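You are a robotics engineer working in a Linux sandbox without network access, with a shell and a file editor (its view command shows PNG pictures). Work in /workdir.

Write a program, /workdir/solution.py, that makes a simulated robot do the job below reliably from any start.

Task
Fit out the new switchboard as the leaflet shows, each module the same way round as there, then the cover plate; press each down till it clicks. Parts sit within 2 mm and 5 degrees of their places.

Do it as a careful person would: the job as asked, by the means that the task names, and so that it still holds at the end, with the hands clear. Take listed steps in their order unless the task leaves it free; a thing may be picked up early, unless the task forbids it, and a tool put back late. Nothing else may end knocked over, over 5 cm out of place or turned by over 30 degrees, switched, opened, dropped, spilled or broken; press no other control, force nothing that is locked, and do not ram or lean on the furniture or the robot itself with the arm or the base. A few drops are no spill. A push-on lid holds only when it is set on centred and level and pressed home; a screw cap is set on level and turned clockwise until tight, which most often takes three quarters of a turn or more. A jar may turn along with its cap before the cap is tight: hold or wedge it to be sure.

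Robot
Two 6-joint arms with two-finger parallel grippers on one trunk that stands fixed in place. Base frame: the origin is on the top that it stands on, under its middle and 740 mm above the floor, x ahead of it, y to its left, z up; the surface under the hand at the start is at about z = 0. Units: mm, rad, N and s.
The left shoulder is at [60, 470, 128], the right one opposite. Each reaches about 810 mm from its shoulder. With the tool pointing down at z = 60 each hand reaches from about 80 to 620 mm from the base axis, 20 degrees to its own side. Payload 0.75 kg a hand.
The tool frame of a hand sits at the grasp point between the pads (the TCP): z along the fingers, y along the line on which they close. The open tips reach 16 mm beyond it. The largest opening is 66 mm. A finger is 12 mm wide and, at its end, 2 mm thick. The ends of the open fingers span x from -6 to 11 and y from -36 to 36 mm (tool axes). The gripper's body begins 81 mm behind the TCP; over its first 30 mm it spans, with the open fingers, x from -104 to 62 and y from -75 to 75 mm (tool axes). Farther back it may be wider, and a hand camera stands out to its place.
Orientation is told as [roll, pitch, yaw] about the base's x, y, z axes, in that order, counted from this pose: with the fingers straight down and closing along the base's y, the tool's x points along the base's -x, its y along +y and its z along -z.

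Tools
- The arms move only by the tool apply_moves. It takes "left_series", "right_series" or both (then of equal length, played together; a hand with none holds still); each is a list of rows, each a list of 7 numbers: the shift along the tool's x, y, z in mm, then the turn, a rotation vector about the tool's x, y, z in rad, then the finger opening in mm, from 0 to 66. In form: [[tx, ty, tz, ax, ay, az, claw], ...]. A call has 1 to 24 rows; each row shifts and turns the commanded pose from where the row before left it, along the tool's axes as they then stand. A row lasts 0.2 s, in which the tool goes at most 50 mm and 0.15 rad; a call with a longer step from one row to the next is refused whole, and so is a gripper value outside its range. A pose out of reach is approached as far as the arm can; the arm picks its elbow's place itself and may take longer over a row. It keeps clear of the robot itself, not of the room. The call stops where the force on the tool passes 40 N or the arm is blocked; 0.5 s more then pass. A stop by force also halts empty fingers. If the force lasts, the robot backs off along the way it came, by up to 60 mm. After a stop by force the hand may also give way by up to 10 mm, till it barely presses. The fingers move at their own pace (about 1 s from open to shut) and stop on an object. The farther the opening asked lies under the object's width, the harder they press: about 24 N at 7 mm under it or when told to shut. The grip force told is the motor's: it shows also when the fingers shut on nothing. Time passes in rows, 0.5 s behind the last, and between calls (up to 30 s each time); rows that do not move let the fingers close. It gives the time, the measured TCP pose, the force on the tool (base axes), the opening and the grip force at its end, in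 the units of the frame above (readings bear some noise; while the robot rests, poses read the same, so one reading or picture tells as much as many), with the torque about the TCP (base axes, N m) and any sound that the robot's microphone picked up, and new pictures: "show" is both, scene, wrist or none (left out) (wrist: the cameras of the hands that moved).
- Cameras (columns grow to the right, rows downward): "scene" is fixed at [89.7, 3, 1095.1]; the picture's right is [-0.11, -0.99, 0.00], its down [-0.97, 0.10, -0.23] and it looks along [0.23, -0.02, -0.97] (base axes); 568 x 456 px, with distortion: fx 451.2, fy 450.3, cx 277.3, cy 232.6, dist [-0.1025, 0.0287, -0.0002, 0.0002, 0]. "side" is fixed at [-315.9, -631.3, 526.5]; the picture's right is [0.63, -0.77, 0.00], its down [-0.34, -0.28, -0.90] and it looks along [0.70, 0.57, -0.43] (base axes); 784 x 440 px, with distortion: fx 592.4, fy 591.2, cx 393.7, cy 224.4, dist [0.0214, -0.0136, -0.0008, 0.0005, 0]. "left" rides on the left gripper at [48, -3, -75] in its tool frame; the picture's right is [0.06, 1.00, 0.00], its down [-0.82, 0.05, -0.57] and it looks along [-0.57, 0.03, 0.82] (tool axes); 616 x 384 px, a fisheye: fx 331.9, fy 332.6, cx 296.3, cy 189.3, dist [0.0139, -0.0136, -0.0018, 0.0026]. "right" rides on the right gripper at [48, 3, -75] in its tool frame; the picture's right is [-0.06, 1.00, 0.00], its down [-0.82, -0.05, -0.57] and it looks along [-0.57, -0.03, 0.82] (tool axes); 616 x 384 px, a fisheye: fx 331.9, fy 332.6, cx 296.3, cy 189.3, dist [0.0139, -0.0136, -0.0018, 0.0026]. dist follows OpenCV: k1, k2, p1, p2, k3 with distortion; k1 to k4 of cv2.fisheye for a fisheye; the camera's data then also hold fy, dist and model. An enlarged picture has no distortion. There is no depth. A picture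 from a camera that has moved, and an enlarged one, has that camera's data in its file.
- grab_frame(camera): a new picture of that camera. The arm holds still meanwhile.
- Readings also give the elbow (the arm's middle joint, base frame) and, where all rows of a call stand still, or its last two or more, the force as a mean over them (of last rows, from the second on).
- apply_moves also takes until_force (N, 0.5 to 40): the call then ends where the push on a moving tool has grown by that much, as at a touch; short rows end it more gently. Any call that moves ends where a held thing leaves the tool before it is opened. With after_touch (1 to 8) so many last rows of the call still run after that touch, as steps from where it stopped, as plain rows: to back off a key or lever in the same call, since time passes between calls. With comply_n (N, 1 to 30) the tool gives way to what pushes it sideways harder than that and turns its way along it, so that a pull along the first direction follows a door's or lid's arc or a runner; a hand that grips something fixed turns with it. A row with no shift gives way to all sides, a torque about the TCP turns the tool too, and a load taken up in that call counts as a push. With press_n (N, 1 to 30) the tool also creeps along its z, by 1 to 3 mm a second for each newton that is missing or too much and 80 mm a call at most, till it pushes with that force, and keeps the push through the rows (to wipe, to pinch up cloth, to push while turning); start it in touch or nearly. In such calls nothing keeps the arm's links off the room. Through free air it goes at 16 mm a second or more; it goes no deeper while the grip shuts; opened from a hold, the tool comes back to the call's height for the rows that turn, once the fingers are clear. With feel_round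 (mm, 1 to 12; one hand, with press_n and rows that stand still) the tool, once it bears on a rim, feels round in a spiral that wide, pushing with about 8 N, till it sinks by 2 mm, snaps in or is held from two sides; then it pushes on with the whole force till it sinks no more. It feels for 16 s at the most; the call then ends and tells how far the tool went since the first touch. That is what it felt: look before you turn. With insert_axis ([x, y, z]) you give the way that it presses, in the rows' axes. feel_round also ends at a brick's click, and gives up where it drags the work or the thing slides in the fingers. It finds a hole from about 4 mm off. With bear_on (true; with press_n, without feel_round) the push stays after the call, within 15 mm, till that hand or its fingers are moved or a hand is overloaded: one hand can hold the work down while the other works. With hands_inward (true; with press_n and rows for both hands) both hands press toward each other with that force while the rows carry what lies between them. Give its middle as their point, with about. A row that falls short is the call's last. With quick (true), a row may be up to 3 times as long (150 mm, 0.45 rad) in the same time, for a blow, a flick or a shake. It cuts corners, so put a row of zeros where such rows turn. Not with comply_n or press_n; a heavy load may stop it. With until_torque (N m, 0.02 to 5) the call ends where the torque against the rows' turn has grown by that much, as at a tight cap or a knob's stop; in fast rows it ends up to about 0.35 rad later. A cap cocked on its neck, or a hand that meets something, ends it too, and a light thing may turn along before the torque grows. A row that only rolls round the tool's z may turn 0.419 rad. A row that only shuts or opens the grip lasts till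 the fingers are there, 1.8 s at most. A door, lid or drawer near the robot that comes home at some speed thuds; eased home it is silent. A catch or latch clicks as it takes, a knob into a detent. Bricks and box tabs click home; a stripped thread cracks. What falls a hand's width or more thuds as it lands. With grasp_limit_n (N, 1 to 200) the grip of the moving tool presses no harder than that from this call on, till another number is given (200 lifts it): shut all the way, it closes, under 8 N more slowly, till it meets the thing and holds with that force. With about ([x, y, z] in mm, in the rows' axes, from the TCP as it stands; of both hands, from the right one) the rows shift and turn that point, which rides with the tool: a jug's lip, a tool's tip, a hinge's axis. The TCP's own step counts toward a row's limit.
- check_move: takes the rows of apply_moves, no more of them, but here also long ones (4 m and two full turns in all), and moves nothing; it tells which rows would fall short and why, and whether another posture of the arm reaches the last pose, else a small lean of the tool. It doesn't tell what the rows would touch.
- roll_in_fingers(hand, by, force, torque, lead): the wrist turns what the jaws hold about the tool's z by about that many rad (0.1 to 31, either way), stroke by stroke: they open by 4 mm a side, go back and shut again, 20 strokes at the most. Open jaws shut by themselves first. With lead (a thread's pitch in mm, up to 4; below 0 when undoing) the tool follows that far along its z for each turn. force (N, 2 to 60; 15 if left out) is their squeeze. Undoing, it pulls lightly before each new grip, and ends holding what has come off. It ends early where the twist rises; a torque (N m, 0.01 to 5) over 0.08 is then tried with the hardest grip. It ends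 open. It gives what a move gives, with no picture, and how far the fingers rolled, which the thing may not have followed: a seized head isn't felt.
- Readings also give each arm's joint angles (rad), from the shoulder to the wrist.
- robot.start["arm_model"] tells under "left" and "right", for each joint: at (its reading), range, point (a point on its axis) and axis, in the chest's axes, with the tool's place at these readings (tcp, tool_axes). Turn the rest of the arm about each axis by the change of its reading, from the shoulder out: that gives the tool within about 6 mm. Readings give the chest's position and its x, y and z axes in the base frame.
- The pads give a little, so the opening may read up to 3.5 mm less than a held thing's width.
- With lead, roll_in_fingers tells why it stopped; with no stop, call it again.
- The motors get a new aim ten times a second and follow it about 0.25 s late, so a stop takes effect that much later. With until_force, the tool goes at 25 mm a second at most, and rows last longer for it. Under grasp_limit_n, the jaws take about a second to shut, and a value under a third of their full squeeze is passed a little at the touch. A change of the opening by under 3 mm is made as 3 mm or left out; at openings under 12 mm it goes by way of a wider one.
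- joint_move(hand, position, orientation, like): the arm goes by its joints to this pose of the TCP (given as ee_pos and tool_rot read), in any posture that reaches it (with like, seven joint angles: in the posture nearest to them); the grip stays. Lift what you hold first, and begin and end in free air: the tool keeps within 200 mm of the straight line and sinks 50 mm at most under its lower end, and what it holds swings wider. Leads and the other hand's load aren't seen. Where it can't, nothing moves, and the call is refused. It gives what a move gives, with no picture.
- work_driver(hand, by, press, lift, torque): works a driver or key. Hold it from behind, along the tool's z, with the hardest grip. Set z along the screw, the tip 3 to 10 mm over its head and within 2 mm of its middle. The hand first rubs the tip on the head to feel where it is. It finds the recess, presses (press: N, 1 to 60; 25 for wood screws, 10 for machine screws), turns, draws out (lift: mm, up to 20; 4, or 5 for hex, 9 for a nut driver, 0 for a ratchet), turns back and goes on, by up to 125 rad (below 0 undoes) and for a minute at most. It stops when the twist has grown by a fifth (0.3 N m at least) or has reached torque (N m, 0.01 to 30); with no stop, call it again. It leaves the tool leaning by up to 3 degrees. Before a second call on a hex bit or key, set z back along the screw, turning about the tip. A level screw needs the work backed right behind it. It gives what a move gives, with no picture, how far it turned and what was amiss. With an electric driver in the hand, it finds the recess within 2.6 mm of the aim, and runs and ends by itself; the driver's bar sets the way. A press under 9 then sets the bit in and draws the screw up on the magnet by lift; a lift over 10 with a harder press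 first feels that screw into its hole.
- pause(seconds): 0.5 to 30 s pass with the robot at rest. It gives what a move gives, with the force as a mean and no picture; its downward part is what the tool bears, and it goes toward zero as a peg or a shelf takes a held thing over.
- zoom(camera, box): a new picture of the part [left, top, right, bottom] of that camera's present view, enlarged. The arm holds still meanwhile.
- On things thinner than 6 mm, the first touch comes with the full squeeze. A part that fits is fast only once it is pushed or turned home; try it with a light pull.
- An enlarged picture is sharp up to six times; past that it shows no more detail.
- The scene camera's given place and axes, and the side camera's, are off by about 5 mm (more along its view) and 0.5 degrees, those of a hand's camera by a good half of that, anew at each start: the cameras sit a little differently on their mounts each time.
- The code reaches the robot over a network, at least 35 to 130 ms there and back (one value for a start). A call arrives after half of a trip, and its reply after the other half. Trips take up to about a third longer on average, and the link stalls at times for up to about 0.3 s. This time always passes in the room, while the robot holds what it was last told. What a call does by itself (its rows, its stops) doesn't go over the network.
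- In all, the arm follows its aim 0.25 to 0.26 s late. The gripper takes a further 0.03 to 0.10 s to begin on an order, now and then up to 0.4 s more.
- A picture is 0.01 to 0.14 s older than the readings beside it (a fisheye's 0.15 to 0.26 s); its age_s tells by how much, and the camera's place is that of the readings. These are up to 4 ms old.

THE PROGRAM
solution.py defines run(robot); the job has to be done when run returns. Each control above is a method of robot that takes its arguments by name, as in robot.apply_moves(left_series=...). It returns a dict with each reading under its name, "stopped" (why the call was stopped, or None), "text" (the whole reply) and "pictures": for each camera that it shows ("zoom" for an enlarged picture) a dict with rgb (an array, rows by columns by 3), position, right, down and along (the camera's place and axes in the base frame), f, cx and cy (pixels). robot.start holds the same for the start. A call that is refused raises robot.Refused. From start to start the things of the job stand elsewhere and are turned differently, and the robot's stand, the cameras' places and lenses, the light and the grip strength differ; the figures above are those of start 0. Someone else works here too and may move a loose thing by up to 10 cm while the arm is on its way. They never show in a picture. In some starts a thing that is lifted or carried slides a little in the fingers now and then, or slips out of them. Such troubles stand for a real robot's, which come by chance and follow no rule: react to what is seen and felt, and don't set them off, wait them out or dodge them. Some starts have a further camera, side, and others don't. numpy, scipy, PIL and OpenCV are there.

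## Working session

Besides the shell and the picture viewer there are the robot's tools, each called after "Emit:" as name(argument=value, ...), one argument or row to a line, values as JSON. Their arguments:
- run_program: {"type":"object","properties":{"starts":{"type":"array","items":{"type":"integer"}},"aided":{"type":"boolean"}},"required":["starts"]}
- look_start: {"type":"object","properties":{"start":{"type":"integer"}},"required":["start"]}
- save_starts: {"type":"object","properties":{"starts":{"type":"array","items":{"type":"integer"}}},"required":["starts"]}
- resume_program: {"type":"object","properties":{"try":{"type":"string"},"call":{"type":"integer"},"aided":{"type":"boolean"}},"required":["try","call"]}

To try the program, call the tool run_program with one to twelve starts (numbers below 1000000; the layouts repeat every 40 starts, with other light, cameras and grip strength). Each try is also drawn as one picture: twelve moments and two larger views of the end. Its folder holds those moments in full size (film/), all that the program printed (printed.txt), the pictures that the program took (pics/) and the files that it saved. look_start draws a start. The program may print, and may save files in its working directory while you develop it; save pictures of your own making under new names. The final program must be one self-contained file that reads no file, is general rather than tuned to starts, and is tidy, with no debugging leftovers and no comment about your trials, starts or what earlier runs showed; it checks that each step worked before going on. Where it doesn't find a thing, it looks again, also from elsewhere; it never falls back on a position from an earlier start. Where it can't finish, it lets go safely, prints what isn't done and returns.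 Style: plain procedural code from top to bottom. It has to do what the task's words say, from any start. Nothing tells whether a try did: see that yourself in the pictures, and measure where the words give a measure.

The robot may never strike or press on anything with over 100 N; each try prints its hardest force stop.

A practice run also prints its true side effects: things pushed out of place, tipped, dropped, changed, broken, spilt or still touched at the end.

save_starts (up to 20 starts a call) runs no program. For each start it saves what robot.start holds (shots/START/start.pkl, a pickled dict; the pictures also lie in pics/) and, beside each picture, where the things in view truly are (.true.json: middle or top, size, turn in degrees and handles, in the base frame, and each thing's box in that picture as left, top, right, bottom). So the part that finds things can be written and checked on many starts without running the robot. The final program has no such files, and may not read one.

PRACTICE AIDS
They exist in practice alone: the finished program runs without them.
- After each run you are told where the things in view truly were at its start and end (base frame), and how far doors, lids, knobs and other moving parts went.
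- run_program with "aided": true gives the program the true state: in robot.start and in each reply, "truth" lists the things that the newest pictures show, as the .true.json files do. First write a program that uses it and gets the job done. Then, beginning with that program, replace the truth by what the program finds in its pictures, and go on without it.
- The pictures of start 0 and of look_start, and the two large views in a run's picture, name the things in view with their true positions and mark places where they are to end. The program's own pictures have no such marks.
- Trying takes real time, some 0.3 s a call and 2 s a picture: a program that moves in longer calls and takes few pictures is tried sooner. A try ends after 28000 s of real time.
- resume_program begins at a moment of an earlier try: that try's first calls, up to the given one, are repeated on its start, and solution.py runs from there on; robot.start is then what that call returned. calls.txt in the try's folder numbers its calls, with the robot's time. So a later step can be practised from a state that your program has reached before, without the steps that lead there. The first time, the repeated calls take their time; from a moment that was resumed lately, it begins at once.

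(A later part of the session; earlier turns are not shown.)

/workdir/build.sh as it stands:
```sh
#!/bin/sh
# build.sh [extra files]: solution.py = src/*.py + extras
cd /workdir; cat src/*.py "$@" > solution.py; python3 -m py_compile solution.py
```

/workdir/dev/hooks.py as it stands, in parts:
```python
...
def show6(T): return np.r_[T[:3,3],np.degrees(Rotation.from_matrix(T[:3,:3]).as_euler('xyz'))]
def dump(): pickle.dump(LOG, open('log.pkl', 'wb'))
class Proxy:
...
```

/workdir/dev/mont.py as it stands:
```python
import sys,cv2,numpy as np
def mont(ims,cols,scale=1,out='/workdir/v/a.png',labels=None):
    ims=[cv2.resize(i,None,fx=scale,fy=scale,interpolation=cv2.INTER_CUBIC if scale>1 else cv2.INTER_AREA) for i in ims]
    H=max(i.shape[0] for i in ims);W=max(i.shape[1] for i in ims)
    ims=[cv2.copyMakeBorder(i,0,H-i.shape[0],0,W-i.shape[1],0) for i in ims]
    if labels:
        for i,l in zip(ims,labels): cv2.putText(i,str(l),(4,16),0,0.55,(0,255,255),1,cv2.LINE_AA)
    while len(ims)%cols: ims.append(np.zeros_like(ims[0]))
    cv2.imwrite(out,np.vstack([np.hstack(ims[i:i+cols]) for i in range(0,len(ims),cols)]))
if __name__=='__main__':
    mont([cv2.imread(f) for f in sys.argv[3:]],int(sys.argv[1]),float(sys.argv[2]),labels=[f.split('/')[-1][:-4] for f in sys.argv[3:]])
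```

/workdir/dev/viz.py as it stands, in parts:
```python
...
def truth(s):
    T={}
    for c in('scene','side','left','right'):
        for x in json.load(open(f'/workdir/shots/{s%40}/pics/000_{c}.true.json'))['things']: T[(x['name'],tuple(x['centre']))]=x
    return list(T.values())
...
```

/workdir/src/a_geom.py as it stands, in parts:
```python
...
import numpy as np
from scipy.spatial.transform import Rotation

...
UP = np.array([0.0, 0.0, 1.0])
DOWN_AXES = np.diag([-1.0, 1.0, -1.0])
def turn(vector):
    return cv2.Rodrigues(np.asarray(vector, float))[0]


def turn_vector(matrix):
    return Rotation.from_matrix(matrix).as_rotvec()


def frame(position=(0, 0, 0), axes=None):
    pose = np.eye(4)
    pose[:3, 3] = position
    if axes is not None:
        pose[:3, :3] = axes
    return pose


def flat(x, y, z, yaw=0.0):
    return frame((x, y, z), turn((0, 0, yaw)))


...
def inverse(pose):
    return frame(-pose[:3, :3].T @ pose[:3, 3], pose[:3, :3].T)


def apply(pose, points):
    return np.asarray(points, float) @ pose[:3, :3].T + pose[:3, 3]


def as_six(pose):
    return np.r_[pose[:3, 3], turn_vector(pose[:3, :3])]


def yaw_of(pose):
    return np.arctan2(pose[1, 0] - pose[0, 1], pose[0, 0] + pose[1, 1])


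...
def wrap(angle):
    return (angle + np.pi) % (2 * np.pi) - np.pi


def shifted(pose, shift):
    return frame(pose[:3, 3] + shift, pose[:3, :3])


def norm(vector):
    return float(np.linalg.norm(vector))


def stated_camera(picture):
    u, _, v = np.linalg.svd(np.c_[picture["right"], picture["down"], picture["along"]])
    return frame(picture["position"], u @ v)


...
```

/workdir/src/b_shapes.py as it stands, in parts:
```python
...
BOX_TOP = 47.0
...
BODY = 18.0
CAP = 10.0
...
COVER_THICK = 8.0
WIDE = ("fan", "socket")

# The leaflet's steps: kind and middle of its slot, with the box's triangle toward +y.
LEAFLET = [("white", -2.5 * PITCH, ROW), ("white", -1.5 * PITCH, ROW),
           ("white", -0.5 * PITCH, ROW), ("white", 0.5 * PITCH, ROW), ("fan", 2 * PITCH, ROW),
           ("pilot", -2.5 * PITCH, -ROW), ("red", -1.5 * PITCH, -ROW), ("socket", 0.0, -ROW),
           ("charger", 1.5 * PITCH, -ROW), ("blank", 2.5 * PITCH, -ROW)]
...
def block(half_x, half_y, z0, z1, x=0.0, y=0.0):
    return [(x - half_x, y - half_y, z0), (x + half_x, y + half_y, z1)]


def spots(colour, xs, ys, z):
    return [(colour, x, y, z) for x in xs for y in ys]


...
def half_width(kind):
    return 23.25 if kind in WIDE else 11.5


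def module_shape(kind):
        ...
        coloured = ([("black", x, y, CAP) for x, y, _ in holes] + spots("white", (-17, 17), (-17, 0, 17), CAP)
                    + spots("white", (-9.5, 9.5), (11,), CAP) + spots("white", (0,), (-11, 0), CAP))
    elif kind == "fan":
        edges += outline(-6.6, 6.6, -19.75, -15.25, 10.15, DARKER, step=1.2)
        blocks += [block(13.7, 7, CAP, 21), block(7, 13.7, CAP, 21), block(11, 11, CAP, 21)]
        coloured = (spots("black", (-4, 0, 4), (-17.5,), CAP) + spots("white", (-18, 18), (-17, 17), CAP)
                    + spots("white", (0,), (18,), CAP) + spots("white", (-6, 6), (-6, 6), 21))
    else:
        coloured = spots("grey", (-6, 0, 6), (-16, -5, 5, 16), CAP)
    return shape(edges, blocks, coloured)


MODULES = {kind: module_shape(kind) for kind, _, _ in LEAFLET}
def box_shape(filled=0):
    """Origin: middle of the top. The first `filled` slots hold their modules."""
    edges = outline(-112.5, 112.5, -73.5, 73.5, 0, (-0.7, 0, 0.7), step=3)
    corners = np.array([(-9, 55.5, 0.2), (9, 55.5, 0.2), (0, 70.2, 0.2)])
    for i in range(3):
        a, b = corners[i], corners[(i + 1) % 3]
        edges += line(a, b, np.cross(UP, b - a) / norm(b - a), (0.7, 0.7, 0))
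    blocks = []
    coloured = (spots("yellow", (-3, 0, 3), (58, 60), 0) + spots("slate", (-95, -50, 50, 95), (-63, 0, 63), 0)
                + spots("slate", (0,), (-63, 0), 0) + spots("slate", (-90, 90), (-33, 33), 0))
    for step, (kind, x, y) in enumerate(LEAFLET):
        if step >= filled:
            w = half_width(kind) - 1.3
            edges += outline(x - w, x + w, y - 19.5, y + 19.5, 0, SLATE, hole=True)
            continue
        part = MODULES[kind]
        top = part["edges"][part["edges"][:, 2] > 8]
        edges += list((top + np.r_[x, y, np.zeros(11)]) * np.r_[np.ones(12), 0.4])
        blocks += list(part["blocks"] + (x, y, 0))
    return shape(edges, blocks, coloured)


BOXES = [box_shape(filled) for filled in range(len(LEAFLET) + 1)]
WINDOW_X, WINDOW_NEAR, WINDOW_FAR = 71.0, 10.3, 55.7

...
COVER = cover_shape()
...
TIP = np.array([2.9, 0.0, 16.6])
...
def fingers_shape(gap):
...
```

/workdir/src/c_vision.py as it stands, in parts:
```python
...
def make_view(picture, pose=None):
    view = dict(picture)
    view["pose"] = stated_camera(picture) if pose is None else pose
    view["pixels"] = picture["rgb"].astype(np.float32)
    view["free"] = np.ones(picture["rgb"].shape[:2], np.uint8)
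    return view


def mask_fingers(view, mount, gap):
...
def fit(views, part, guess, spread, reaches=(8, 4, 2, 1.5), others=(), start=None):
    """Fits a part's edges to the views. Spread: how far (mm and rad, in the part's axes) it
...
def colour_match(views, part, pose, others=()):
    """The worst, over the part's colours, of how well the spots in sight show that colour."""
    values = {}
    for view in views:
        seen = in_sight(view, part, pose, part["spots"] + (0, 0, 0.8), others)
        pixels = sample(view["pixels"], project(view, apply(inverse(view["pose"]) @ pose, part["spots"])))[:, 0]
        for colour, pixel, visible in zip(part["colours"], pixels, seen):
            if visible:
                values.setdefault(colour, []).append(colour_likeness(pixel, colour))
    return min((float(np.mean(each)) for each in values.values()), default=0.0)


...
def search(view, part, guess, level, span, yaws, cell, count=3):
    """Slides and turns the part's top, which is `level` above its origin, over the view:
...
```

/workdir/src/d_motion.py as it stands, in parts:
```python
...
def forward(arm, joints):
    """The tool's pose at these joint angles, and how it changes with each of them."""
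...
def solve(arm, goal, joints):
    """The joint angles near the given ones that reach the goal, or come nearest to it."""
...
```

```bash
cd /workdir && sed -i 's/WINDOW_X, WINDOW_NEAR, WINDOW_FAR = 71.0, 10.3, 55.7/WINDOW_X, WINDOW_NEAR, WINDOW_FAR = 71.0, 10.3, 55.4/' src/b_shapes.py && python3 - <<'E'
s=open('/workdir/src/c_vision.py').read().rstrip('\n')
s+='''


ALL_ROUND = np.radians(np.arange(0, 360, 6))
LOOSE = [10, 10, 12, 0.08, 0.08, 0.15]


def find(view, part, guess, level, span, yaws, count=3, others=(), spread=LOOSE):
    """The likeliest poses of a part near the guess, each fitted and rated, the best first."""
    size = np.abs(part["edges"][:, :2]).max()
    results = []
    for pose in search(view, part, guess, level, span, yaws, 1.4 if size < 50 else 2.5, count):
        pixel = norm(pose[:3, 3] - view["pose"][:3, 3]) / view["f"]
        reach = np.clip(0.07 * size / pixel, 4, 14)
        result = fit([view], part, pose, spread, (reach, reach / 2, 2, 1.5), others)
        result["colour"] = colour_match([view], part, result["pose"], others)
        result["seen"] = result["count"] / len(part["edges"])
        results.append(result)
    return sorted(results, key=lambda result: -result["share"] - result["colour"])


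'''
open('/workdir/src/c_vision.py','w').write(s)
E
cat > /tmp/r.py <<'E'
exec(open('dev/viz.py').read())
from scipy.optimize import least_squares
D=pickle.load(open('/tmp/err.pkl','rb'))
DQ={0:[1.3,1,-1.3,-3.6,-.9,-1.2],2:[.1,-1.1,1.8,-.2,0,.4],13:[-.2,.5,-.1,-2.6,1,1.7],29:[-.2,-1.6,2.2,1.4,-1.7,-.1]}
for s in (0,2,13,29):
    L=pickle.load(open(f'runs/009_start{s}/log.pkl','rb'));arm=SimpleNamespace(**L[-1][1]['left'])
    tag,h,p,pose,q,mount,gap,g=L[0]
    v=make_view(p,forward(arm,solve(arm,pose,q.copy())+np.radians(DQ[s]))[0]@mount);mask_fingers(v,mount,gap)
    T=[x for x in truth(s) if x['name'].endswith('module')]
    t=time.time()
    for kind,part in MODULES.items():
        o=[]
        for r in find(v,part,flat(330,290,21),10,(200,220),ALL_ROUND[::2],7 if kind=='white' else 3,spread=[5,5,4,.04,.04,.15]):
            n=min(T,key=lambda x:norm(x['centre'][:2]-r['pose'][:2,3]));d=norm(n['centre'][:2]-r['pose'][:2,3])
            ok=n['name'].startswith(kind) and d<8
            o.append('%s%s %.2f/%.2f/%.2f(%d)'%('*' if ok else '',n['name'][:3],r['share'],r['colour'],r['seen'],np.degrees(wrap(yaw_of(r['pose'])-np.radians(n['yaw'])))))
        print(s,kind,*o)
    print(time.time()-t)
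E
python3 /tmp/r.py
```

```text
0 white whi 0.99/1.00/0.52(0) whi 0.95/1.00/0.64(0) whi 0.82/1.00/0.56(0) whi 0.62/1.00/0.34(179) whi 0.54/1.00/0.37(-168) whi 0.46/1.00/0.29(173) bla 0.66/0.00/0.46(179)
0 fan whi 0.32/0.52/0.20(76) soc 0.54/0.00/0.36(-93) soc 0.41/0.00/0.25(87)
0 pilot pil 0.88/1.00/0.63(179) pil 0.88/1.00/0.63(179) whi 0.65/0.00/0.46(179)
0 red red 0.99/1.00/0.53(0) *red 0.64/0.67/0.34(0) whi 0.77/0.00/0.40(0)
0 socket soc 0.89/0.85/0.64(0) soc 0.52/0.00/0.34(-179) *soc 0.37/0.00/0.26(-95)
0 charger cha 0.93/0.86/0.68(-179) *cha 0.55/0.37/0.33(167) whi 0.58/0.00/0.42(179)
0 blank bla 0.79/1.00/0.52(179) *bla 0.53/1.00/0.34(-175) soc 0.43/0.92/0.29(87)
0.7482564449310303
2 white whi 0.98/1.00/0.61(0) whi 0.98/0.97/0.59(0) whi 0.93/1.00/0.63(0) whi 0.96/0.96/0.68(0) bla 0.49/0.94/0.35(0) bla 0.67/0.00/0.47(0) whi 0.57/0.00/0.36(0)
2 fan soc 0.80/1.00/0.43(179) soc 0.67/0.00/0.42(0) soc 0.41/0.00/0.24(-94)
2 pilot pil 0.79/1.00/0.57(-179) whi 0.81/0.00/0.53(-179) whi 0.78/0.00/0.50(179)
2 red red 0.95/1.00/0.59(0) red 0.65/0.67/0.41(1) whi 0.79/0.00/0.50(0)
2 socket soc 0.83/0.35/0.57(0) soc 0.40/0.00/0.25(-95) soc 0.30/0.00/0.19(96)
2 charger cha 0.91/0.60/0.63(178) cha 0.52/0.39/0.31(177) whi 0.66/0.00/0.44(179)
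2 blank whi 0.95/0.98/0.64(-179) whi 0.90/0.92/0.61(178) bla 0.80/1.00/0.53(179)
0.7496697902679443
13 white *whi 0.98/0.94/0.51(0) *whi 0.89/1.00/0.63(0) *whi 0.84/1.00/0.58(0) *whi 0.83/1.00/0.56(0) whi 0.61/1.00/0.39(-178) bla 0.40/0.66/0.27(0) *whi 0.39/0.00/0.27(0)
13 fan soc 0.83/1.00/0.48(-179) whi 0.36/0.56/0.21(82) soc 0.77/0.00/0.51(0)
13 pilot *pil 0.96/1.00/0.68(-179) pil 0.75/0.00/0.47(-178) whi 0.66/0.00/0.47(179)
13 red *red 0.99/1.00/0.62(0) red 0.61/0.67/0.38(0) whi 0.67/0.00/0.47(0)
13 socket *soc 0.87/0.37/0.62(0) *soc 0.46/0.08/0.30(92) soc 0.33/0.00/0.24(-93)
13 charger *cha 0.86/0.64/0.63(-178) cha 0.39/0.50/0.29(179) whi 0.56/0.00/0.41(179)
13 blank whi 0.87/1.00/0.58(-179) *bla 0.74/1.00/0.48(179) whi 0.79/0.86/0.53(179)
0.7170608043670654
29 white whi 0.98/1.00/0.61(-1) *whi 0.95/1.00/0.67(-1) *whi 0.94/1.00/0.65(0) *whi 0.94/1.00/0.63(-1) whi 0.60/1.00/0.33(-178) whi 0.54/0.91/0.34(176) bla 0.64/0.00/0.45(179)
29 fan *fan 0.88/1.00/0.56(0) soc 0.62/0.00/0.39(-89) soc 0.42/0.00/0.25(90)
29 pilot pil 0.91/0.76/0.62(-179) *pil 0.88/0.78/0.59(-179) whi 0.77/0.00/0.54(179)
29 red *red 0.98/1.00/0.57(0) red 0.59/0.67/0.33(0) whi 0.78/0.00/0.53(0)
29 socket *soc 0.87/0.75/0.57(0) fan 0.51/0.00/0.35(-92) soc 0.47/0.00/0.31(-92)
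29 charger cha 0.88/1.00/0.61(-179) cha 0.50/0.29/0.28(170) whi 0.65/0.00/0.47(179)
29 blank *bla 0.76/1.00/0.51(179) whi 0.94/0.49/0.64(179) fan 0.41/0.92/0.27(88)
0.7461047172546387
```

```bash
cd /workdir && python3 - <<'E'
s=open('src/b_shapes.py').read()
s=s.replace('coloured = spots("grey", (-6, 0, 6), (-16, -5, 5, 16), CAP)','coloured = spots("grey", (-4, 0, 4), (-12.2, 0, 12.2), CAP)')
s=s.replace("    blocks = []\n    coloured = (spots(\"yellow\"","    blocks = [block(112.5, 73.5, -BOX_TOP, 0)]\n    coloured = (spots(\"yellow\"")
s=s.replace('WIDE = ("fan", "socket")\n','WIDE = ("fan", "socket")\nSYMMETRIC = ("pilot", "charger", "blank")\n')
open('src/b_shapes.py','w').write(s)
s=open('src/c_vision.py').read()
s=s.replace("return min((float(np.mean(each)) for each in values.values()), default=0.0)","return min((float(np.mean(sorted(each)[:1 + len(each) // 3])) for each in values.values()), default=0.0)")
s=s.replace("The worst, over the part's colours, of how well the spots in sight show that colour.","How well the poorer spots in sight show their colour, for the worst of the part's colours.")
open('src/c_vision.py','w').write(s)
s=open('src/a_geom.py').read()
s=s.replace("from scipy.spatial","from scipy.optimize import least_squares\nfrom scipy.spatial")
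open('src/a_geom.py','w').write(s)
E
cat > src/d_motion.py <<'E'
# ---------------------------------------------------------------- moving
# An arm keeps its last readings ("joints", "gap", "force"), how far its joints truly are
# from their readings ("error"), the tool's "pose" that follows from both, the angles it
# was last told ("aim"), and by how much those lead the joints through "sag" and friction.

JOINTS = [0, 1, 3, 4, 5, 6]
FRICTION = np.array([2.0, 8.0, 3.0, 0.5, 1.0, 2.0]) * 1e-3
WRIST = np.array([0.0, 0.0, -200.0])
MOST_STRETCH = 605.0
MOST_WAIST = 1.332
MOST_ROLL = 3.03
OPEN = 66.0


def make_arm(robot, name):
    start, model = robot.start, robot.start["arm_model"][name]
    chest = frame(start["chest position"], np.array(start["chest axes"]).T)
    axes = np.array(model["axis"])[JOINTS] @ chest[:3, :3].T
    tool = frame(model["tcp"], Rotation.from_matrix(np.array(model["tool_axes"]).T).as_matrix())
    arm = SimpleNamespace(robot=robot, name=name, side=1 if name == "left" else -1, claw=OPEN,
                          axes=axes / np.linalg.norm(axes, axis=1, keepdims=True),
                          points=apply(chest, np.array(model["point"])[JOINTS]),
                          at=np.array(model["at"])[JOINTS], home=chest @ tool,
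                          error=np.zeros(6), sag=np.zeros(6), lead=np.zeros(6),
                          clicked=False, box=None, load=None, overviews=[], emptied=[])
    note(arm, start)
    arm.aim = arm.joints
    arm.mount = inverse(arm.pose) @ stated_camera(start["pictures"][name])
    return arm


def note(arm, reply):
    axes = Rotation.from_euler("xyz", reply[arm.name + "_tool_rot"]).as_matrix() @ DOWN_AXES
    arm.joints = solve(arm, frame(reply[arm.name + "_ee_pos"], axes),
                       np.array(reply[arm.name + "_joint angles"])[JOINTS])
    arm.pose = forward(arm, arm.joints + arm.error)[0]
    arm.gap = reply[arm.name + "_finger_gap"]
    arm.force = reply[arm.name + "_wrist_force"][2]
    arm.clicked |= any(row.startswith("heard") and ("snap" in row or "click" in row)
                       for row in reply["text"].splitlines())


def forward(arm, joints):
    """The tool's pose at these joint angles, and how it changes with each of them."""
    pose, axes, points = np.eye(4), [], []
    for axis, point, angle in zip(arm.axes, arm.points, joints - arm.at):
        axes.append(pose[:3, :3] @ axis)
        points.append(apply(pose, point))
        rotation = turn(axis * angle)
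        pose = pose @ frame(point - rotation @ point, rotation)
    pose = pose @ arm.home
    return pose, np.r_[np.cross(axes, pose[:3, 3] - points).T, np.transpose(axes)]


def solve(arm, goal, joints):
    """The joint angles near the given ones that bring the tool to the goal."""
    joints = joints.copy()
    for _ in range(40):
        pose, jacobian = forward(arm, joints)
        miss = np.r_[goal[:3, 3] - pose[:3, 3], turn_vector(goal[:3, :3] @ pose[:3, :3].T)]
        if norm(miss[:3]) < 0.01 and norm(miss[3:]) < 1e-4:
            break
        step = np.linalg.lstsq(jacobian, miss, rcond=None)[0]
        joints += step * min(1, 0.4 / np.abs(step).max())
        joints[2] = max(joints[2], 0.1)
    joints[5] = wrap(joints[5])
    return joints


def wrist_of(arm, pose):
    """The wrist's distance from the shoulder, its bearing toward the middle and its height."""
    x, y, z = apply(pose, WRIST) - arm.points[1]
    return norm((x, y, z)), np.arctan2(-arm.side * y, x), z


def within_reach(arm, goal):
    stretch, bearing, z = wrist_of(arm, goal)
    radius = np.sqrt(min(stretch, MOST_STRETCH) ** 2 - z * z)
    bearing = min(bearing, MOST_WAIST)
    wrist = arm.points[1] + (radius * np.cos(bearing), -arm.side * radius * np.sin(bearing), z)
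    return shifted(goal, wrist - apply(goal, WRIST))


def waypoints(arm, joints, stride):
    """Poses that take the wrist straight from the aim to these angles, rolling the way it can."""
    a, b = (forward(arm, angles)[0] @ frame(WRIST) for angles in (arm.aim, joints))
    roll = (joints - arm.aim)[[0, 5]] @ np.sign(arm.axes[[0, 5], 2])
    swing = turn_vector(b[:3, :3] @ a[:3, :3].T @ turn(-roll * UP))
    way = norm(b[:3, 3] - a[:3, 3]) + norm(WRIST) * (norm(swing) + 0.5 * abs(roll))
    count = int(np.ceil(max(way / stride, (abs(roll) + norm(swing)) / 0.14, 1)))
    return [frame(a[:3, 3] + t * (b[:3, 3] - a[:3, 3]), turn(t * swing) @ turn(t * roll * UP) @ a[:3, :3])
            @ frame(-WRIST) for t in np.arange(count + 1) / count]


def play(arm, rows):
    """Sends the rows. False if the robot cut them short."""
    for first in range(0, len(rows), 24):
        series = [[*map(float, row), float(arm.claw)] for row in rows[first:first + 24]]
        reply = arm.robot.apply_moves(**{arm.name + "_series": series})
        note(arm, reply)
        if reply["stopped"] or "out of reach" in reply["text"]:
            arm.aim, arm.sag, arm.lead = arm.joints, np.zeros(6), np.zeros(6)
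            return False
    return True


def drive(arm, aim, stride=45.0):
    aim = np.r_[min(aim[0], MOST_WAIST), aim[1:5], np.clip(aim[5], -MOST_ROLL, MOST_ROLL)]
    poses = waypoints(arm, aim, stride)
    arm.aim = aim
    return play(arm, [as_six(inverse(a) @ b) for a, b in zip(poses, poses[1:])])


def move(arm, goal, stride=45.0):
    """Moves the tool through free air, allowing for the joints' sag and friction."""
    joints = solve(arm, within_reach(arm, goal), arm.joints + arm.error) - arm.error
    arm.sag = arm.aim - arm.joints - arm.lead * FRICTION
    arm.lead = np.clip(arm.lead + (joints - arm.joints) / 1.5e-3, -1, 1)
    return drive(arm, joints + arm.sag + arm.lead * FRICTION, stride)


def push(arm, depth):
    """Sets the aim lower, which makes the soft arm press harder on what it touches."""
    return drive(arm, solve(arm, shifted(forward(arm, arm.aim)[0], -depth * UP), arm.aim), 6.0)


def ease(arm):
    """Takes the load off a tool that has met something, and leaves it where it is."""
    arm.lead = np.zeros(6)
    return drive(arm, arm.joints + arm.sag, 15.0)


def rise(arm, height):
    if arm.pose[2, 3] < height - 8:
        move(arm, shifted(arm.pose, (height - arm.pose[2, 3]) * UP), 30.0)


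def set_claw(arm, claw):
    arm.claw = claw
    play(arm, [np.zeros(6)])


def pointing_down(x, y, z, yaw=0.0):
    return flat(x, y, z, yaw) @ frame(axes=DOWN_AXES)


def park(arm):
    rise(arm, 130)
    goal = pointing_down(240, arm.side * 440, 200)
    return any(move(arm, goal) for _ in range(3))


def look(arm):
    note(arm, arm.robot.pause(seconds=0.5))
    view = make_view(arm.robot.grab_frame(camera=arm.name)["pictures"][arm.name], arm.pose @ arm.mount)
    mask_fingers(view, arm.mount, arm.gap)
    return view


E
cat > src/e_finding.py <<'E'
# ---------------------------------------------------------------- finding things

NEAR_YAWS = np.radians(np.arange(-12, 13, 3))
STEADY = [6, 6, 6, 0.04, 0.04, 0.08]
# Places of the tool for an overview (x, y toward the arm's own side, yaw) and the x they show.
VANTAGES = [(x, y, yaw, shown) for y in (30, 130, 235, 345, 450)
            for x, yaw, shown in ((200, 0.0, 330), (320, -2.8, 190))]


def convincing(result, share=0.7, colour=0.35):
    return result["share"] > share and result["colour"] > colour and result["seen"] > 0.15


def calibrate_camera(arm, picture):
    """Finds where the hand's camera truly sits from where it sees the fingers."""
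    view, guess = make_view(picture, np.eye(4)), inverse(arm.mount)
    best = max((fit([view], fingers_shape(arm.gap), guess, [4] * 3 + [0.005] * 3, (12, 5, 2, 1.5),
                    start=guess @ frame((x, y, 0))) for x, y in itertools.product((-4, 0, 4), repeat=2)),
               key=lambda result: result["share"])
    if best["share"] > 0.7:
        arm.mount = inverse(best["pose"])
    return best["share"] > 0.7


def overviews(arm, near, count):
    """Yields batches of new views of the table, first of the point `near`, then of the rest."""
    places = sorted(VANTAGES, key=lambda place: np.hypot(place[3] - near[0], arm.side * place[1] - near[1]))
    for first in range(0, len(places), count):
        views = []
        for x, y, yaw, _ in places[first:first + count]:
            rise(arm, 130)
            move(arm, pointing_down(x, arm.side * y, 190, arm.side * yaw))
            views.append(look(arm))
        yield views


def scan(view, part, height, level, yaws, count, others=(), spread=LOOSE):
    """Searches the whole of an overview for a part that stands at about this height."""
    ahead = view["pose"][:2, 2] / norm(view["pose"][:2, 2])
    x, y = view["pose"][:2, 3] + 170 * ahead
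    return find(view, part, flat(x, y, height), level, (220, 220), yaws, count, others, spread)


def seek_box(arm, filled, near):
    for views in overviews(arm, near, 1):
        best = scan(views[0], BOXES[filled], BOX_TOP, 0, ALL_ROUND, 5, carried(arm))[0]
        if convincing(best, 0.75):
            arm.box = best["pose"]
            return True
    return False


def sight_box(arm, view, filled, others=()):
    """Updates the box's pose from a close view, searching around if it is not where it was."""
    part = BOXES[filled]
    result = fit([view], part, arm.box, STEADY, others=others)
    if result["share"] < 0.8 or norm(result["pose"][:3, 3] - arm.box[:3, 3]) > 8:
        result = find(view, part, arm.box, 0, (120, 120), np.radians(np.arange(-30, 31, 3)), 5, others)[0]
        if not convincing(result, 0.65):
            return False
    arm.box = result["pose"]
    return result["count"] > 60


def calibrate_joints(arm):
    """Finds the joints' errors from views of the box, which stands level at a known height."""
    sights = []
    for yaw in (-0.2, -1.8):
        way = np.array([np.cos(yaw), arm.side * np.sin(yaw)])
        x, y = arm.box[:2, 3] - 35 * way
        move(arm, pointing_down(x, y, 170, arm.side * yaw))
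        best = find(look(arm), BOXES[0], arm.box, 0, (50, 50), NEAR_YAWS)[0]
        if not convincing(best, 0.75):
            return False
        sights.append((arm.joints, inverse(arm.pose) @ best["pose"]))

    def misfit(unknowns):
        back = inverse(flat(*unknowns[6:8], BOX_TOP, unknowns[8]))
        misses = [as_six(back @ forward(arm, joints + unknowns[:6])[0] @ seen) * (1, 1, 1, 150, 150, 150)
                  for joints, seen in sights]
        return np.r_[np.ravel(misses), unknowns[:6] * (100, 40, 30, 14, 14, 11)]

    answer = least_squares(misfit, np.r_[np.zeros(6), arm.box[:2, 3], yaw_of(arm.box)], x_scale="jac")
    if np.abs(answer.fun).max() > 3:
        return False
    arm.error, arm.box = answer.x[:6], flat(*answer.x[6:8], BOX_TOP, answer.x[8])
    arm.pose = forward(arm, arm.joints + arm.error)[0]
    return True


def get_ready(arm):
    """Calibrates the arm's camera and joints, and finds the box."""
    if not calibrate_camera(arm, arm.robot.start["pictures"][arm.name]):
        if not any(calibrate_camera(arm, views[0]) for views in overviews(arm, (190, arm.side * 130), 1)):
            return False
    return any(seek_box(arm, 0, (300, 0)) and calibrate_joints(arm) for _ in range(3))


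def carried(arm):
    return [(arm.load.part, arm.pose @ arm.load.pose)] if arm.load else []


def sight_load(arm, view, others=()):
    """Updates where the held part sits in the fingers; it may have slid or swung."""
    load, spread = arm.load, [4, 2, 4, 0.02, 0.08, 0.02]
    guess = arm.pose @ load.pose
    result = fit([view], load.part, guess, spread, (6, 3, 2, 1.5), others)
    if result["share"] < 0.8:
        slides = [guess @ frame((x, 0, z), turn((0, swing, 0)))
                  for x, z, swing in itertools.product((-6, 0, 6), (-5, 0), (-0.2, 0, 0.2))]
        result = max([result] + [fit([view], load.part, slide, spread, others=others) for slide in slides],
                     key=lambda result: result["count"])
    if result["share"] > 0.6:
        load.pose = inverse(arm.pose) @ result["pose"]
    return result["share"] > 0.6


E
cat > src/f_handling.py <<'E'
# ---------------------------------------------------------------- handling
# A grip is the tool's pose over the point of a part where the fingertips are to be. The
# fingers close along the part's y, and the tool may lean about that line to reach farther.

GRIPS = [frame(axes=turn(flip * UP) @ turn((0, lean, 0)) @ DOWN_AXES) @ frame(-TIP)
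         for lean in (0, 0.13, -0.13, 0.26, -0.26, 0.38, -0.38) for flip in (0, np.pi)]
HAND_CORNERS = np.array([(-104, -40, -100), (-104, 40, -100), (62, -75, -100), (62, 75, -100)], float)
CARRY = 128.0


def lifted(pose, height):
    return pose @ frame((0, 0, height))


def strain(arm, pose, grip):
    """How awkward it is to hold a part at this pose and a little above; 50 or more is too much."""
    tool = lifted(pose, 28) @ grip
    stretch, bearing, _ = wrist_of(arm, tool)
    roll = wrap(bearing + arm.side * yaw_of(tool @ frame(axes=DOWN_AXES)))
    corners = apply(tool, HAND_CORNERS)
    return (max(0, (stretch - 560) / 20) ** 2 + 3 * max(0, stretch - 596)
            + max(0, (bearing - 1.24) / 0.05) ** 2 + 1500 * max(0, bearing - 1.315)
            + 500 * max(0, abs(roll) - 2.8) + 10 * (1 + grip[2, 2]) + 0.3 * grip[2, 0]
            + max(0, corners[:, 0].max() - 500) / 30 + max(0, np.abs(corners[:, 1]).max() - 545) / 10
            + max(0, 120 - np.linalg.norm(corners[:, :2], axis=1).min()) / 10)


def best_grip(arm, source, target):
    return min(((strain(arm, source, grip) + strain(arm, target, grip), grip) for grip in GRIPS),
               key=lambda entry: entry[0])


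def grasp(arm, part, pose, grip, tips, width, others=()):
    """Takes a part by its width, with the fingertips `tips` above its origin, and lifts it."""
    arm.claw = width + 16
    for height, near, tries in ((22, 2.5, 4), (tips + 1.5, 0, 1), (tips, 1.3, 3)):
        for _ in range(tries):
            goal = lifted(pose, height) @ grip
            if height == tips and norm((goal - arm.pose)[:2, 3]) < 3 and abs((goal - arm.pose)[2, 3]) < near:
                break
            free = move(arm, goal, 20.0 if height > 20 else 7.0)
            result = fit([look(arm)], part, pose, STEADY, others=others)
            if not free or result["share"] < 0.6 or arm.pose[2, 3] > goal[2, 3] + 9:
                ease(arm)
                return False
            pose = result["pose"]
            if norm((lifted(pose, height) @ grip - arm.pose)[:2, 3]) < near:
                break
    held = inverse(arm.pose) @ pose
    held[1, 3] = 0
    set_claw(arm, 0)
    if abs(arm.gap - width + 1.2) > 2.8:
        set_claw(arm, width + 16)
        return False
    arm.load = SimpleNamespace(part=part, pose=held, width=width, source=pose)
    rise(arm, CARRY)
    return holding(arm)


def holding(arm):
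    if arm.load and arm.gap < arm.load.width - 6:
        arm.load = None
    return arm.load is not None


def release(arm, room=10):
    ease(arm)
    set_claw(arm, arm.load.width + room)
    arm.load = None


def offset_from(arm, target):
    """The held part's pose as seen from its target on the box."""
    return inverse(arm.box @ target) @ arm.pose @ arm.load.pose


def hold_over(arm, target, height, stride=45.0):
    offset = offset_from(arm, target)
    if height - 2.5 < offset[2, 3] < height:
        height = offset[2, 3]
    return move(arm, lifted(arm.box @ target, height) @ inverse(arm.load.pose), stride)


def observe(arm, filled):
    """Sees the held part and the box in one picture."""
    view = look(arm)
    return (holding(arm) and sight_load(arm, view, [(BOXES[filled], arm.box)])
            and sight_box(arm, view, filled, carried(arm)))


def line_up(arm, filled, target, corners, stages):
    """Brings the held part down over its target by stages of (height, allowed miss)."""
    for height, allowed in stages:
        for attempt in range(8):
            hold_over(arm, target, height, 45.0 if allowed > 3 else 7.0)
            if not observe(arm, filled):
                return False
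            offset = offset_from(arm, target)
            miss = np.abs(apply(offset, corners) - corners)[:, :2].max()
            if miss < allowed + 0.1 * attempt and offset[2, 3] < height + 2.5 + allowed:
                break
        else:
            return False
    return True


def press(arm, depth):
    """Goes down by the depth and then presses harder and harder till it clicks."""
    arm.clicked = False
    free = move(arm, shifted(arm.pose, -depth * UP), 6.0)
    for _ in range(12):
        if arm.clicked or not free or arm.force > 32:
            break
        free = push(arm, 3.5)
    ease(arm)
    return arm.clicked


E
cat > src/g_job.py <<'E'
# ---------------------------------------------------------------- the job

LEDGES = [flat(x, y, BODY) for x in (-95, 95) for y in (-45, 0, 45)]


def body_corners(kind):
    w = half_width(kind) - 1.7
    return np.array([(x, y, -BODY) for x in (-w, w) for y in (-19, 19)])


def in_slot(arm, pose, filled):
    x, y, z = (inverse(arm.box) @ pose)[:3, 3]
    return any(np.hypot(x - sx, y - sy) < 12 and z < 12 for _, sx, sy in LEAFLET[:filled])


def module_yaws(kind, heading):
    """A module that looks the same either way round is taken to face as the others do."""
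    return heading + np.radians(np.arange(-90, 90, 10) if kind in SYMMETRIC else np.arange(0, 360, 10))


def likely_modules(arm, step, heading, near):
    """Yields places where the step's module may stand, from the overviews at hand and new ones."""
    kind = LEAFLET[step][0]
    for views in itertools.chain([arm.overviews], overviews(arm, near, 2)):
        if views is not arm.overviews:
            arm.overviews, arm.emptied = views, []
        found = [result for view in views
                 for result in scan(view, MODULES[kind], BODY + 3, CAP, module_yaws(kind, heading), 7,
                                    [(BOXES[step], arm.box)], [5, 5, 4, 0.04, 0.04, 0.15])]
        tried = list(arm.emptied)
        for result in sorted(found, key=lambda result: -result["share"] - result["colour"]):
            place = result["pose"][:2, 3]
            if (convincing(result, 0.65, -1) and result["share"] + result["colour"] > 1.0
                    and all(norm(place - other) > 20 for other in tried) and len(tried) < len(arm.emptied) + 3):
                tried.append(place)
                yield flat(*place, result["pose"][2, 3], yaw_of(result["pose"]))


def confirm_module(arm, step, guess, grip, heading):
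    """Looks at a module from close above; gives its pose if it is of the step's kind."""
    kind = LEAFLET[step][0]
    arm.claw = 60
    rise(arm, CARRY)
    move(arm, lifted(guess, max(55, CARRY - 25 - guess[2, 3])) @ grip)
    found = find(look(arm), MODULES[kind], flat(*guess[:3, 3]), CAP, (70, 70), module_yaws(kind, heading), 4,
                 [(BOXES[step], arm.box)], STEADY)
    poses = [result["pose"] for result in found
             if convincing(result, 0.75, 0.4) and not in_slot(arm, result["pose"], step)]
    return min(poses, key=lambda pose: norm(pose[:3, 3] - guess[:3, 3]), default=None)


def plan(arm, other, source, slot):
    """The grip, and the ledge of the box where the other arm is to take over, if it has to."""
    cost, grip = best_grip(arm, source, arm.box @ slot)
    options = [(cost, grip, None)]
    for ledge in LEDGES:
        cost, grip = best_grip(arm, source, arm.box @ ledge)
        options.append((cost + best_grip(other, other.box @ ledge, other.box @ slot)[0] + 5, grip, ledge))
    return min(options, key=lambda option: option[0])[1:]


def insert_module(arm, step):
    kind, x, y = LEAFLET[step]
    slot, stages = flat(x, y, 0), [(52, 12), (33, 1.6), (21.5, 0.8)]
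    for _ in range(6):
        if not line_up(arm, step, slot, body_corners(kind), stages):
            return False
        hold_over(arm, slot, 10, 5.0)
        if not holding(arm):
            return False
        if offset_from(arm, slot)[2, 3] < 14.5:
            press(arm, offset_from(arm, slot)[2, 3] + 3)
            release(arm)
            return True
        ease(arm)
        stages = stages[-1:]
    return False


def set_on_ledge(arm, step, ledge):
    if not line_up(arm, step, ledge, body_corners(LEAFLET[step][0]), [(34, 12), (15, 2), (4, 1.5)]):
        return False
    hold_over(arm, ledge, -3, 4.0)
    release(arm, 16)
    return True


def seat_height(arm, step):
    """How far the step's module stands above its seat, or None if it is not seen in its slot."""
    kind, x, y = LEAFLET[step]
    rise(arm, 105)
    view = look(arm)
    if not sight_box(arm, view, step + 1):
        return None
    slot = arm.box @ flat(x, y, 0)
    result = max((fit([view], MODULES[kind], lifted(slot, z), [1, 1, 4, 0.05, 0.05, 0.03], (5, 3, 2, 1.5),
                      [(BOXES[step], arm.box)]) for z in (0, 5, 10)), key=lambda result: result["share"])
    return (inverse(slot) @ result["pose"])[2, 3] if result["share"] > 0.5 else None


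def fit_module(left, right, step, heading):
    kind, x, y = LEAFLET[step]
    slot = flat(x, y, 0)
    for guess in likely_modules(left, step, heading[0], (330, 290)):
        pose = confirm_module(left, step, guess, plan(left, right, guess, slot)[0], heading[0])
        if pose is None:
            continue
        if step == 0:
            heading[0] = yaw_of(pose)
        grip, ledge = plan(left, right, pose, slot)
        left.emptied.append(pose[:2, 3])
        if not grasp(left, MODULES[kind], pose, grip, 2.0, 44, [(BOXES[step], left.box)]):
            continue
        arm = left
        if ledge is not None:
            if not set_on_ledge(left, step, ledge):
                return False
            park(left)
            arm, guess = right, right.box @ ledge
            grip = best_grip(right, guess, right.box @ slot)[1]
            pose = confirm_module(right, step, guess, grip, yaw_of(guess))
            if pose is None or not grasp(right, MODULES[kind], pose, grip, 2.0, 44, [(BOXES[step], right.box)]):
                return False
        if not insert_module(arm, step):
            return False
        height = seat_height(arm, step)
        print("seat", step, kind, arm.name, arm.clicked, height)
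        if arm is right:
            park(right)
        return arm.clicked
    return False


def fit_cover(arm):
    filled, seat = len(LEAFLET), np.eye(4)
    corners = np.array([(x, y, 0) for x in (-WINDOW_X, WINDOW_X) for y in (-WINDOW_FAR, WINDOW_FAR)])
    loose = [10, 10, 12, 0.12, 0.12, 0.15]
    for views in overviews(arm, (300, -340), 1):
        best = scan(views[0], COVER, 15, COVER_THICK, ALL_ROUND[:30], 5, (), loose)[0]
        if not convincing(best, 0.5, 0.2):
            continue
        pose = best["pose"]
        options = [(*best_grip(arm, pose @ flat(0, 0, 0, a), arm.box), a) for a in (0, np.pi)]
        _, grip, a = min(options, key=lambda option: option[0])
        pose = pose @ flat(0, 0, 0, a)
        move(arm, lifted(pose, 100) @ grip)
        best = find(look(arm), COVER, pose, COVER_THICK, (40, 40), NEAR_YAWS, 3, (), loose)[0]
        if not convincing(best, 0.7):
            continue
        if not grasp(arm, COVER, best["pose"], grip, 3.7, 21):
            continue
        sight_load(arm, look(arm))
        move(arm, frame((270, -210, CARRY), arm.pose[:3, :3]))
        move(arm, frame((270, -210, CARRY), (arm.box @ inverse(arm.load.pose))[:3, :3]))
        stages = [(55, 12), (28, 2.5), (14, 0.8)]
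        for _ in range(5):
            if not line_up(arm, filled, seat, corners, stages):
                return False
            hold_over(arm, seat, 5, 4.0)
            observe(arm, filled)
            print("cover", apply(offset_from(arm, seat), corners)[:, 2])
            if apply(offset_from(arm, seat), corners)[:, 2].max() < 9.3:
                break
            ease(arm)
            stages = stages[-1:]
        release(arm, 7)
        move(arm, lifted(arm.box, 35) @ grip, 20.0)
        set_claw(arm, 0)
        print("cover", fit([look(arm)], COVER, arm.box, STEADY, others=[(BOXES[filled], arm.box)]))
        move(arm, lifted(arm.box, 17) @ grip, 10.0)
        return press(arm, 12)
    return False


def run(robot):
    left, right = make_arm(robot, "left"), make_arm(robot, "right")
    park(right)
    print(get_ready(left), park(left), get_ready(right), park(right))
    heading = [0.0]
    if all(fit_module(left, right, step, heading) for step in range(len(LEAFLET))):
        park(left)
        print("cover", fit_cover(right))
    park(left)
    park(right)
E
cat > dev/trace.py <<'E'

# ---- dev trace
TR = SimpleNamespace(f=None, robot=None, fits=[])
def tr(*a): print(f'#{TR.robot.n}', *a, file=TR.f, flush=True)
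def _sc(r): return '%.2f/%.2f/%d %s' % (r['share'], r.get('colour', -1), r['count'], show6(r['pose']).round(1))
def _name(part):
    for k, v in MODULES.items():
        if v is part: return k
    for k, v in enumerate(BOXES):
        if v is part: return f'box{k}'
    return 'cover' if part is COVER else 'fingers'
_look, _fit, _find = look, fit, find
VIEWS = {}
def look(arm):
    v = _look(arm); v['n'] = TR.robot.n
    VIEWS[v['n']] = dict(name=arm.name, pose=v['pose'], tool=arm.pose, mount=arm.mount, gap=arm.gap, cam={k: v[k] for k in ('f', 'fy', 'cx', 'cy', 'dist', 'model')})
    return v
DEPTH = [0]
def fit(views, part, guess, *a, **k):
    r = _fit(views, part, guess, *a, **k)
    if not DEPTH[0] and 'n' in views[0] and _name(part) != 'fingers':
        TR.fits.append((views[0]['n'], _name(part), guess, r)); tr('   fit', _name(part), _sc(r))
    return r
def find(view, part, guess, *a, **k):
    DEPTH[0] += 1; rs = _find(view, part, guess, *a, **k); DEPTH[0] -= 1
    TR.fits.append((view['n'], _name(part), guess, rs[0])); tr('   find in', view['n'], _name(part), ' | '.join(_sc(r) for r in rs[:2]))
    return rs
def _wrap(name, say):
    inner = globals()[name]
    def outer(*a, **k):
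        r = inner(*a, **k); tr(name, say(r, *a)); return r
    globals()[name] = outer
def _short(r): return show6(r).round(1) if isinstance(r, np.ndarray) and r.shape == (4, 4) else r
for _n in 'calibrate_camera seek_box confirm_module insert_module set_on_ledge seat_height fit_module fit_cover line_up press'.split():
    if _n in globals(): _wrap(_n, lambda r, *a: f'{a[0].name} {_short(r)} F={a[0].force}')
_wrap('calibrate_joints', lambda r, arm: f'{r} {np.degrees(arm.error)} {show6(arm.box)}')
_wrap('grasp', lambda r, arm, part, pose, grip, *a: f'{arm.name} {_name(part)} {r} gap {arm.gap} lean {np.degrees(np.arcsin(grip[2,0])):.0f} held {show6(inverse(arm.load.pose)@frame(TIP,DOWN_AXES)) if arm.load else None}')
_wrap('observe', lambda r, arm, *a: f'{r} held {show6(inverse(arm.load.pose)@frame(TIP,DOWN_AXES)) if arm.load else None} at {show6(inverse(arm.box)@arm.pose@arm.load.pose) if arm.load else None}')
_run = run
def run(robot):
    TR.robot = Proxy(robot); TR.f = open('trace.txt', 'w')
    try: _run(TR.robot)
    finally: pickle.dump((VIEWS, TR.fits), open('fits.pkl', 'wb'))
E
./build.sh dev/hooks.py dev/trace.py
```

```text
(no output)
```

Emit:
run_program(
  starts=[0],
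)

```text
start 0: the program ran to its end; ended at 201 s after 174 calls; force stops 0; side effects: none; picture: runs/013_start0/film.png
truly, at the start (base frame, mm): switchboard box middle [333.0, -13.0, 24.0], turned -88.0 degrees; white switch module middle [407.0, 405.0, 20.0], turned -87.0 degrees; white switch module middle [329.0, 239.0, 20.0], turned -87.0 degrees; white switch module middle [412.0, 299.0, 20.0], turned -87.0 degrees; white switch module middle [321.0, 400.0, 20.0], turned -87.0 degrees; fan regulator module middle [332.0, 180.0, 24.0], turned -87.0 degrees; pilot lamp module middle [409.0, 352.0, 19.0], turned -87.0 degrees; red switch module middle [326.0, 294.0, 20.0], turned -87.0 degrees; socket module middle [418.0, 184.0, 18.0], turned -87.0 degrees; charger module middle [415.0, 244.0, 18.0], turned -87.0 degrees; blank module middle [323.0, 347.0, 18.0], turned -87.0 degrees; cover plate middle [293.0, -314.0, 17.0], turned -12.0 degrees; cover tray middle [369.0, -347.0, 9.0], turned -112.0 degrees; module tray middle [369.0, 288.0, 6.0], turned -87.0 degrees; folded yellow baby t-shirt middle [270.0, -755.0, 30.0], turned -89.0 degrees; folded yellow baby t-shirt middle [278.0, -752.0, 10.0], turned -91.0 degrees
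truly, at the end (base frame, mm): switchboard box middle [333.0, -13.0, 24.0], turned -88.0 degrees; white switch module middle [358.0, 47.0, 45.0], turned -88.0 degrees; white switch module middle [358.0, 24.0, 45.0], turned -88.0 degrees; white switch module middle [412.0, 299.0, 20.0], turned -87.0 degrees; white switch module middle [321.0, 400.0, 20.0], turned -87.0 degrees; fan regulator module middle [332.0, 180.0, 24.0], turned -87.0 degrees; pilot lamp module middle [409.0, 352.0, 19.0], turned -87.0 degrees; red switch module middle [326.0, 294.0, 20.0], turned -87.0 degrees; socket module middle [418.0, 184.0, 18.0], turned -87.0 degrees; charger module middle [415.0, 244.0, 18.0], turned -87.0 degrees; blank module middle [323.0, 347.0, 18.0], turned -87.0 degrees; cover plate middle [293.0, -314.0, 17.0], turned -12.0 degrees; cover tray middle [369.0, -347.0, 9.0], turned -112.0 degrees; module tray middle [370.0, 288.0, 6.0], turned -87.0 degrees; folded yellow baby t-shirt middle [270.0, -755.0, 30.0], turned -89.0 degrees; folded yellow baby t-shirt middle [278.0, -752.0, 10.0], turned -91.0 degrees
True True True True
seat 0 white left True 0.892730876281469
seat 1 white left True 0.3538894773813368
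```

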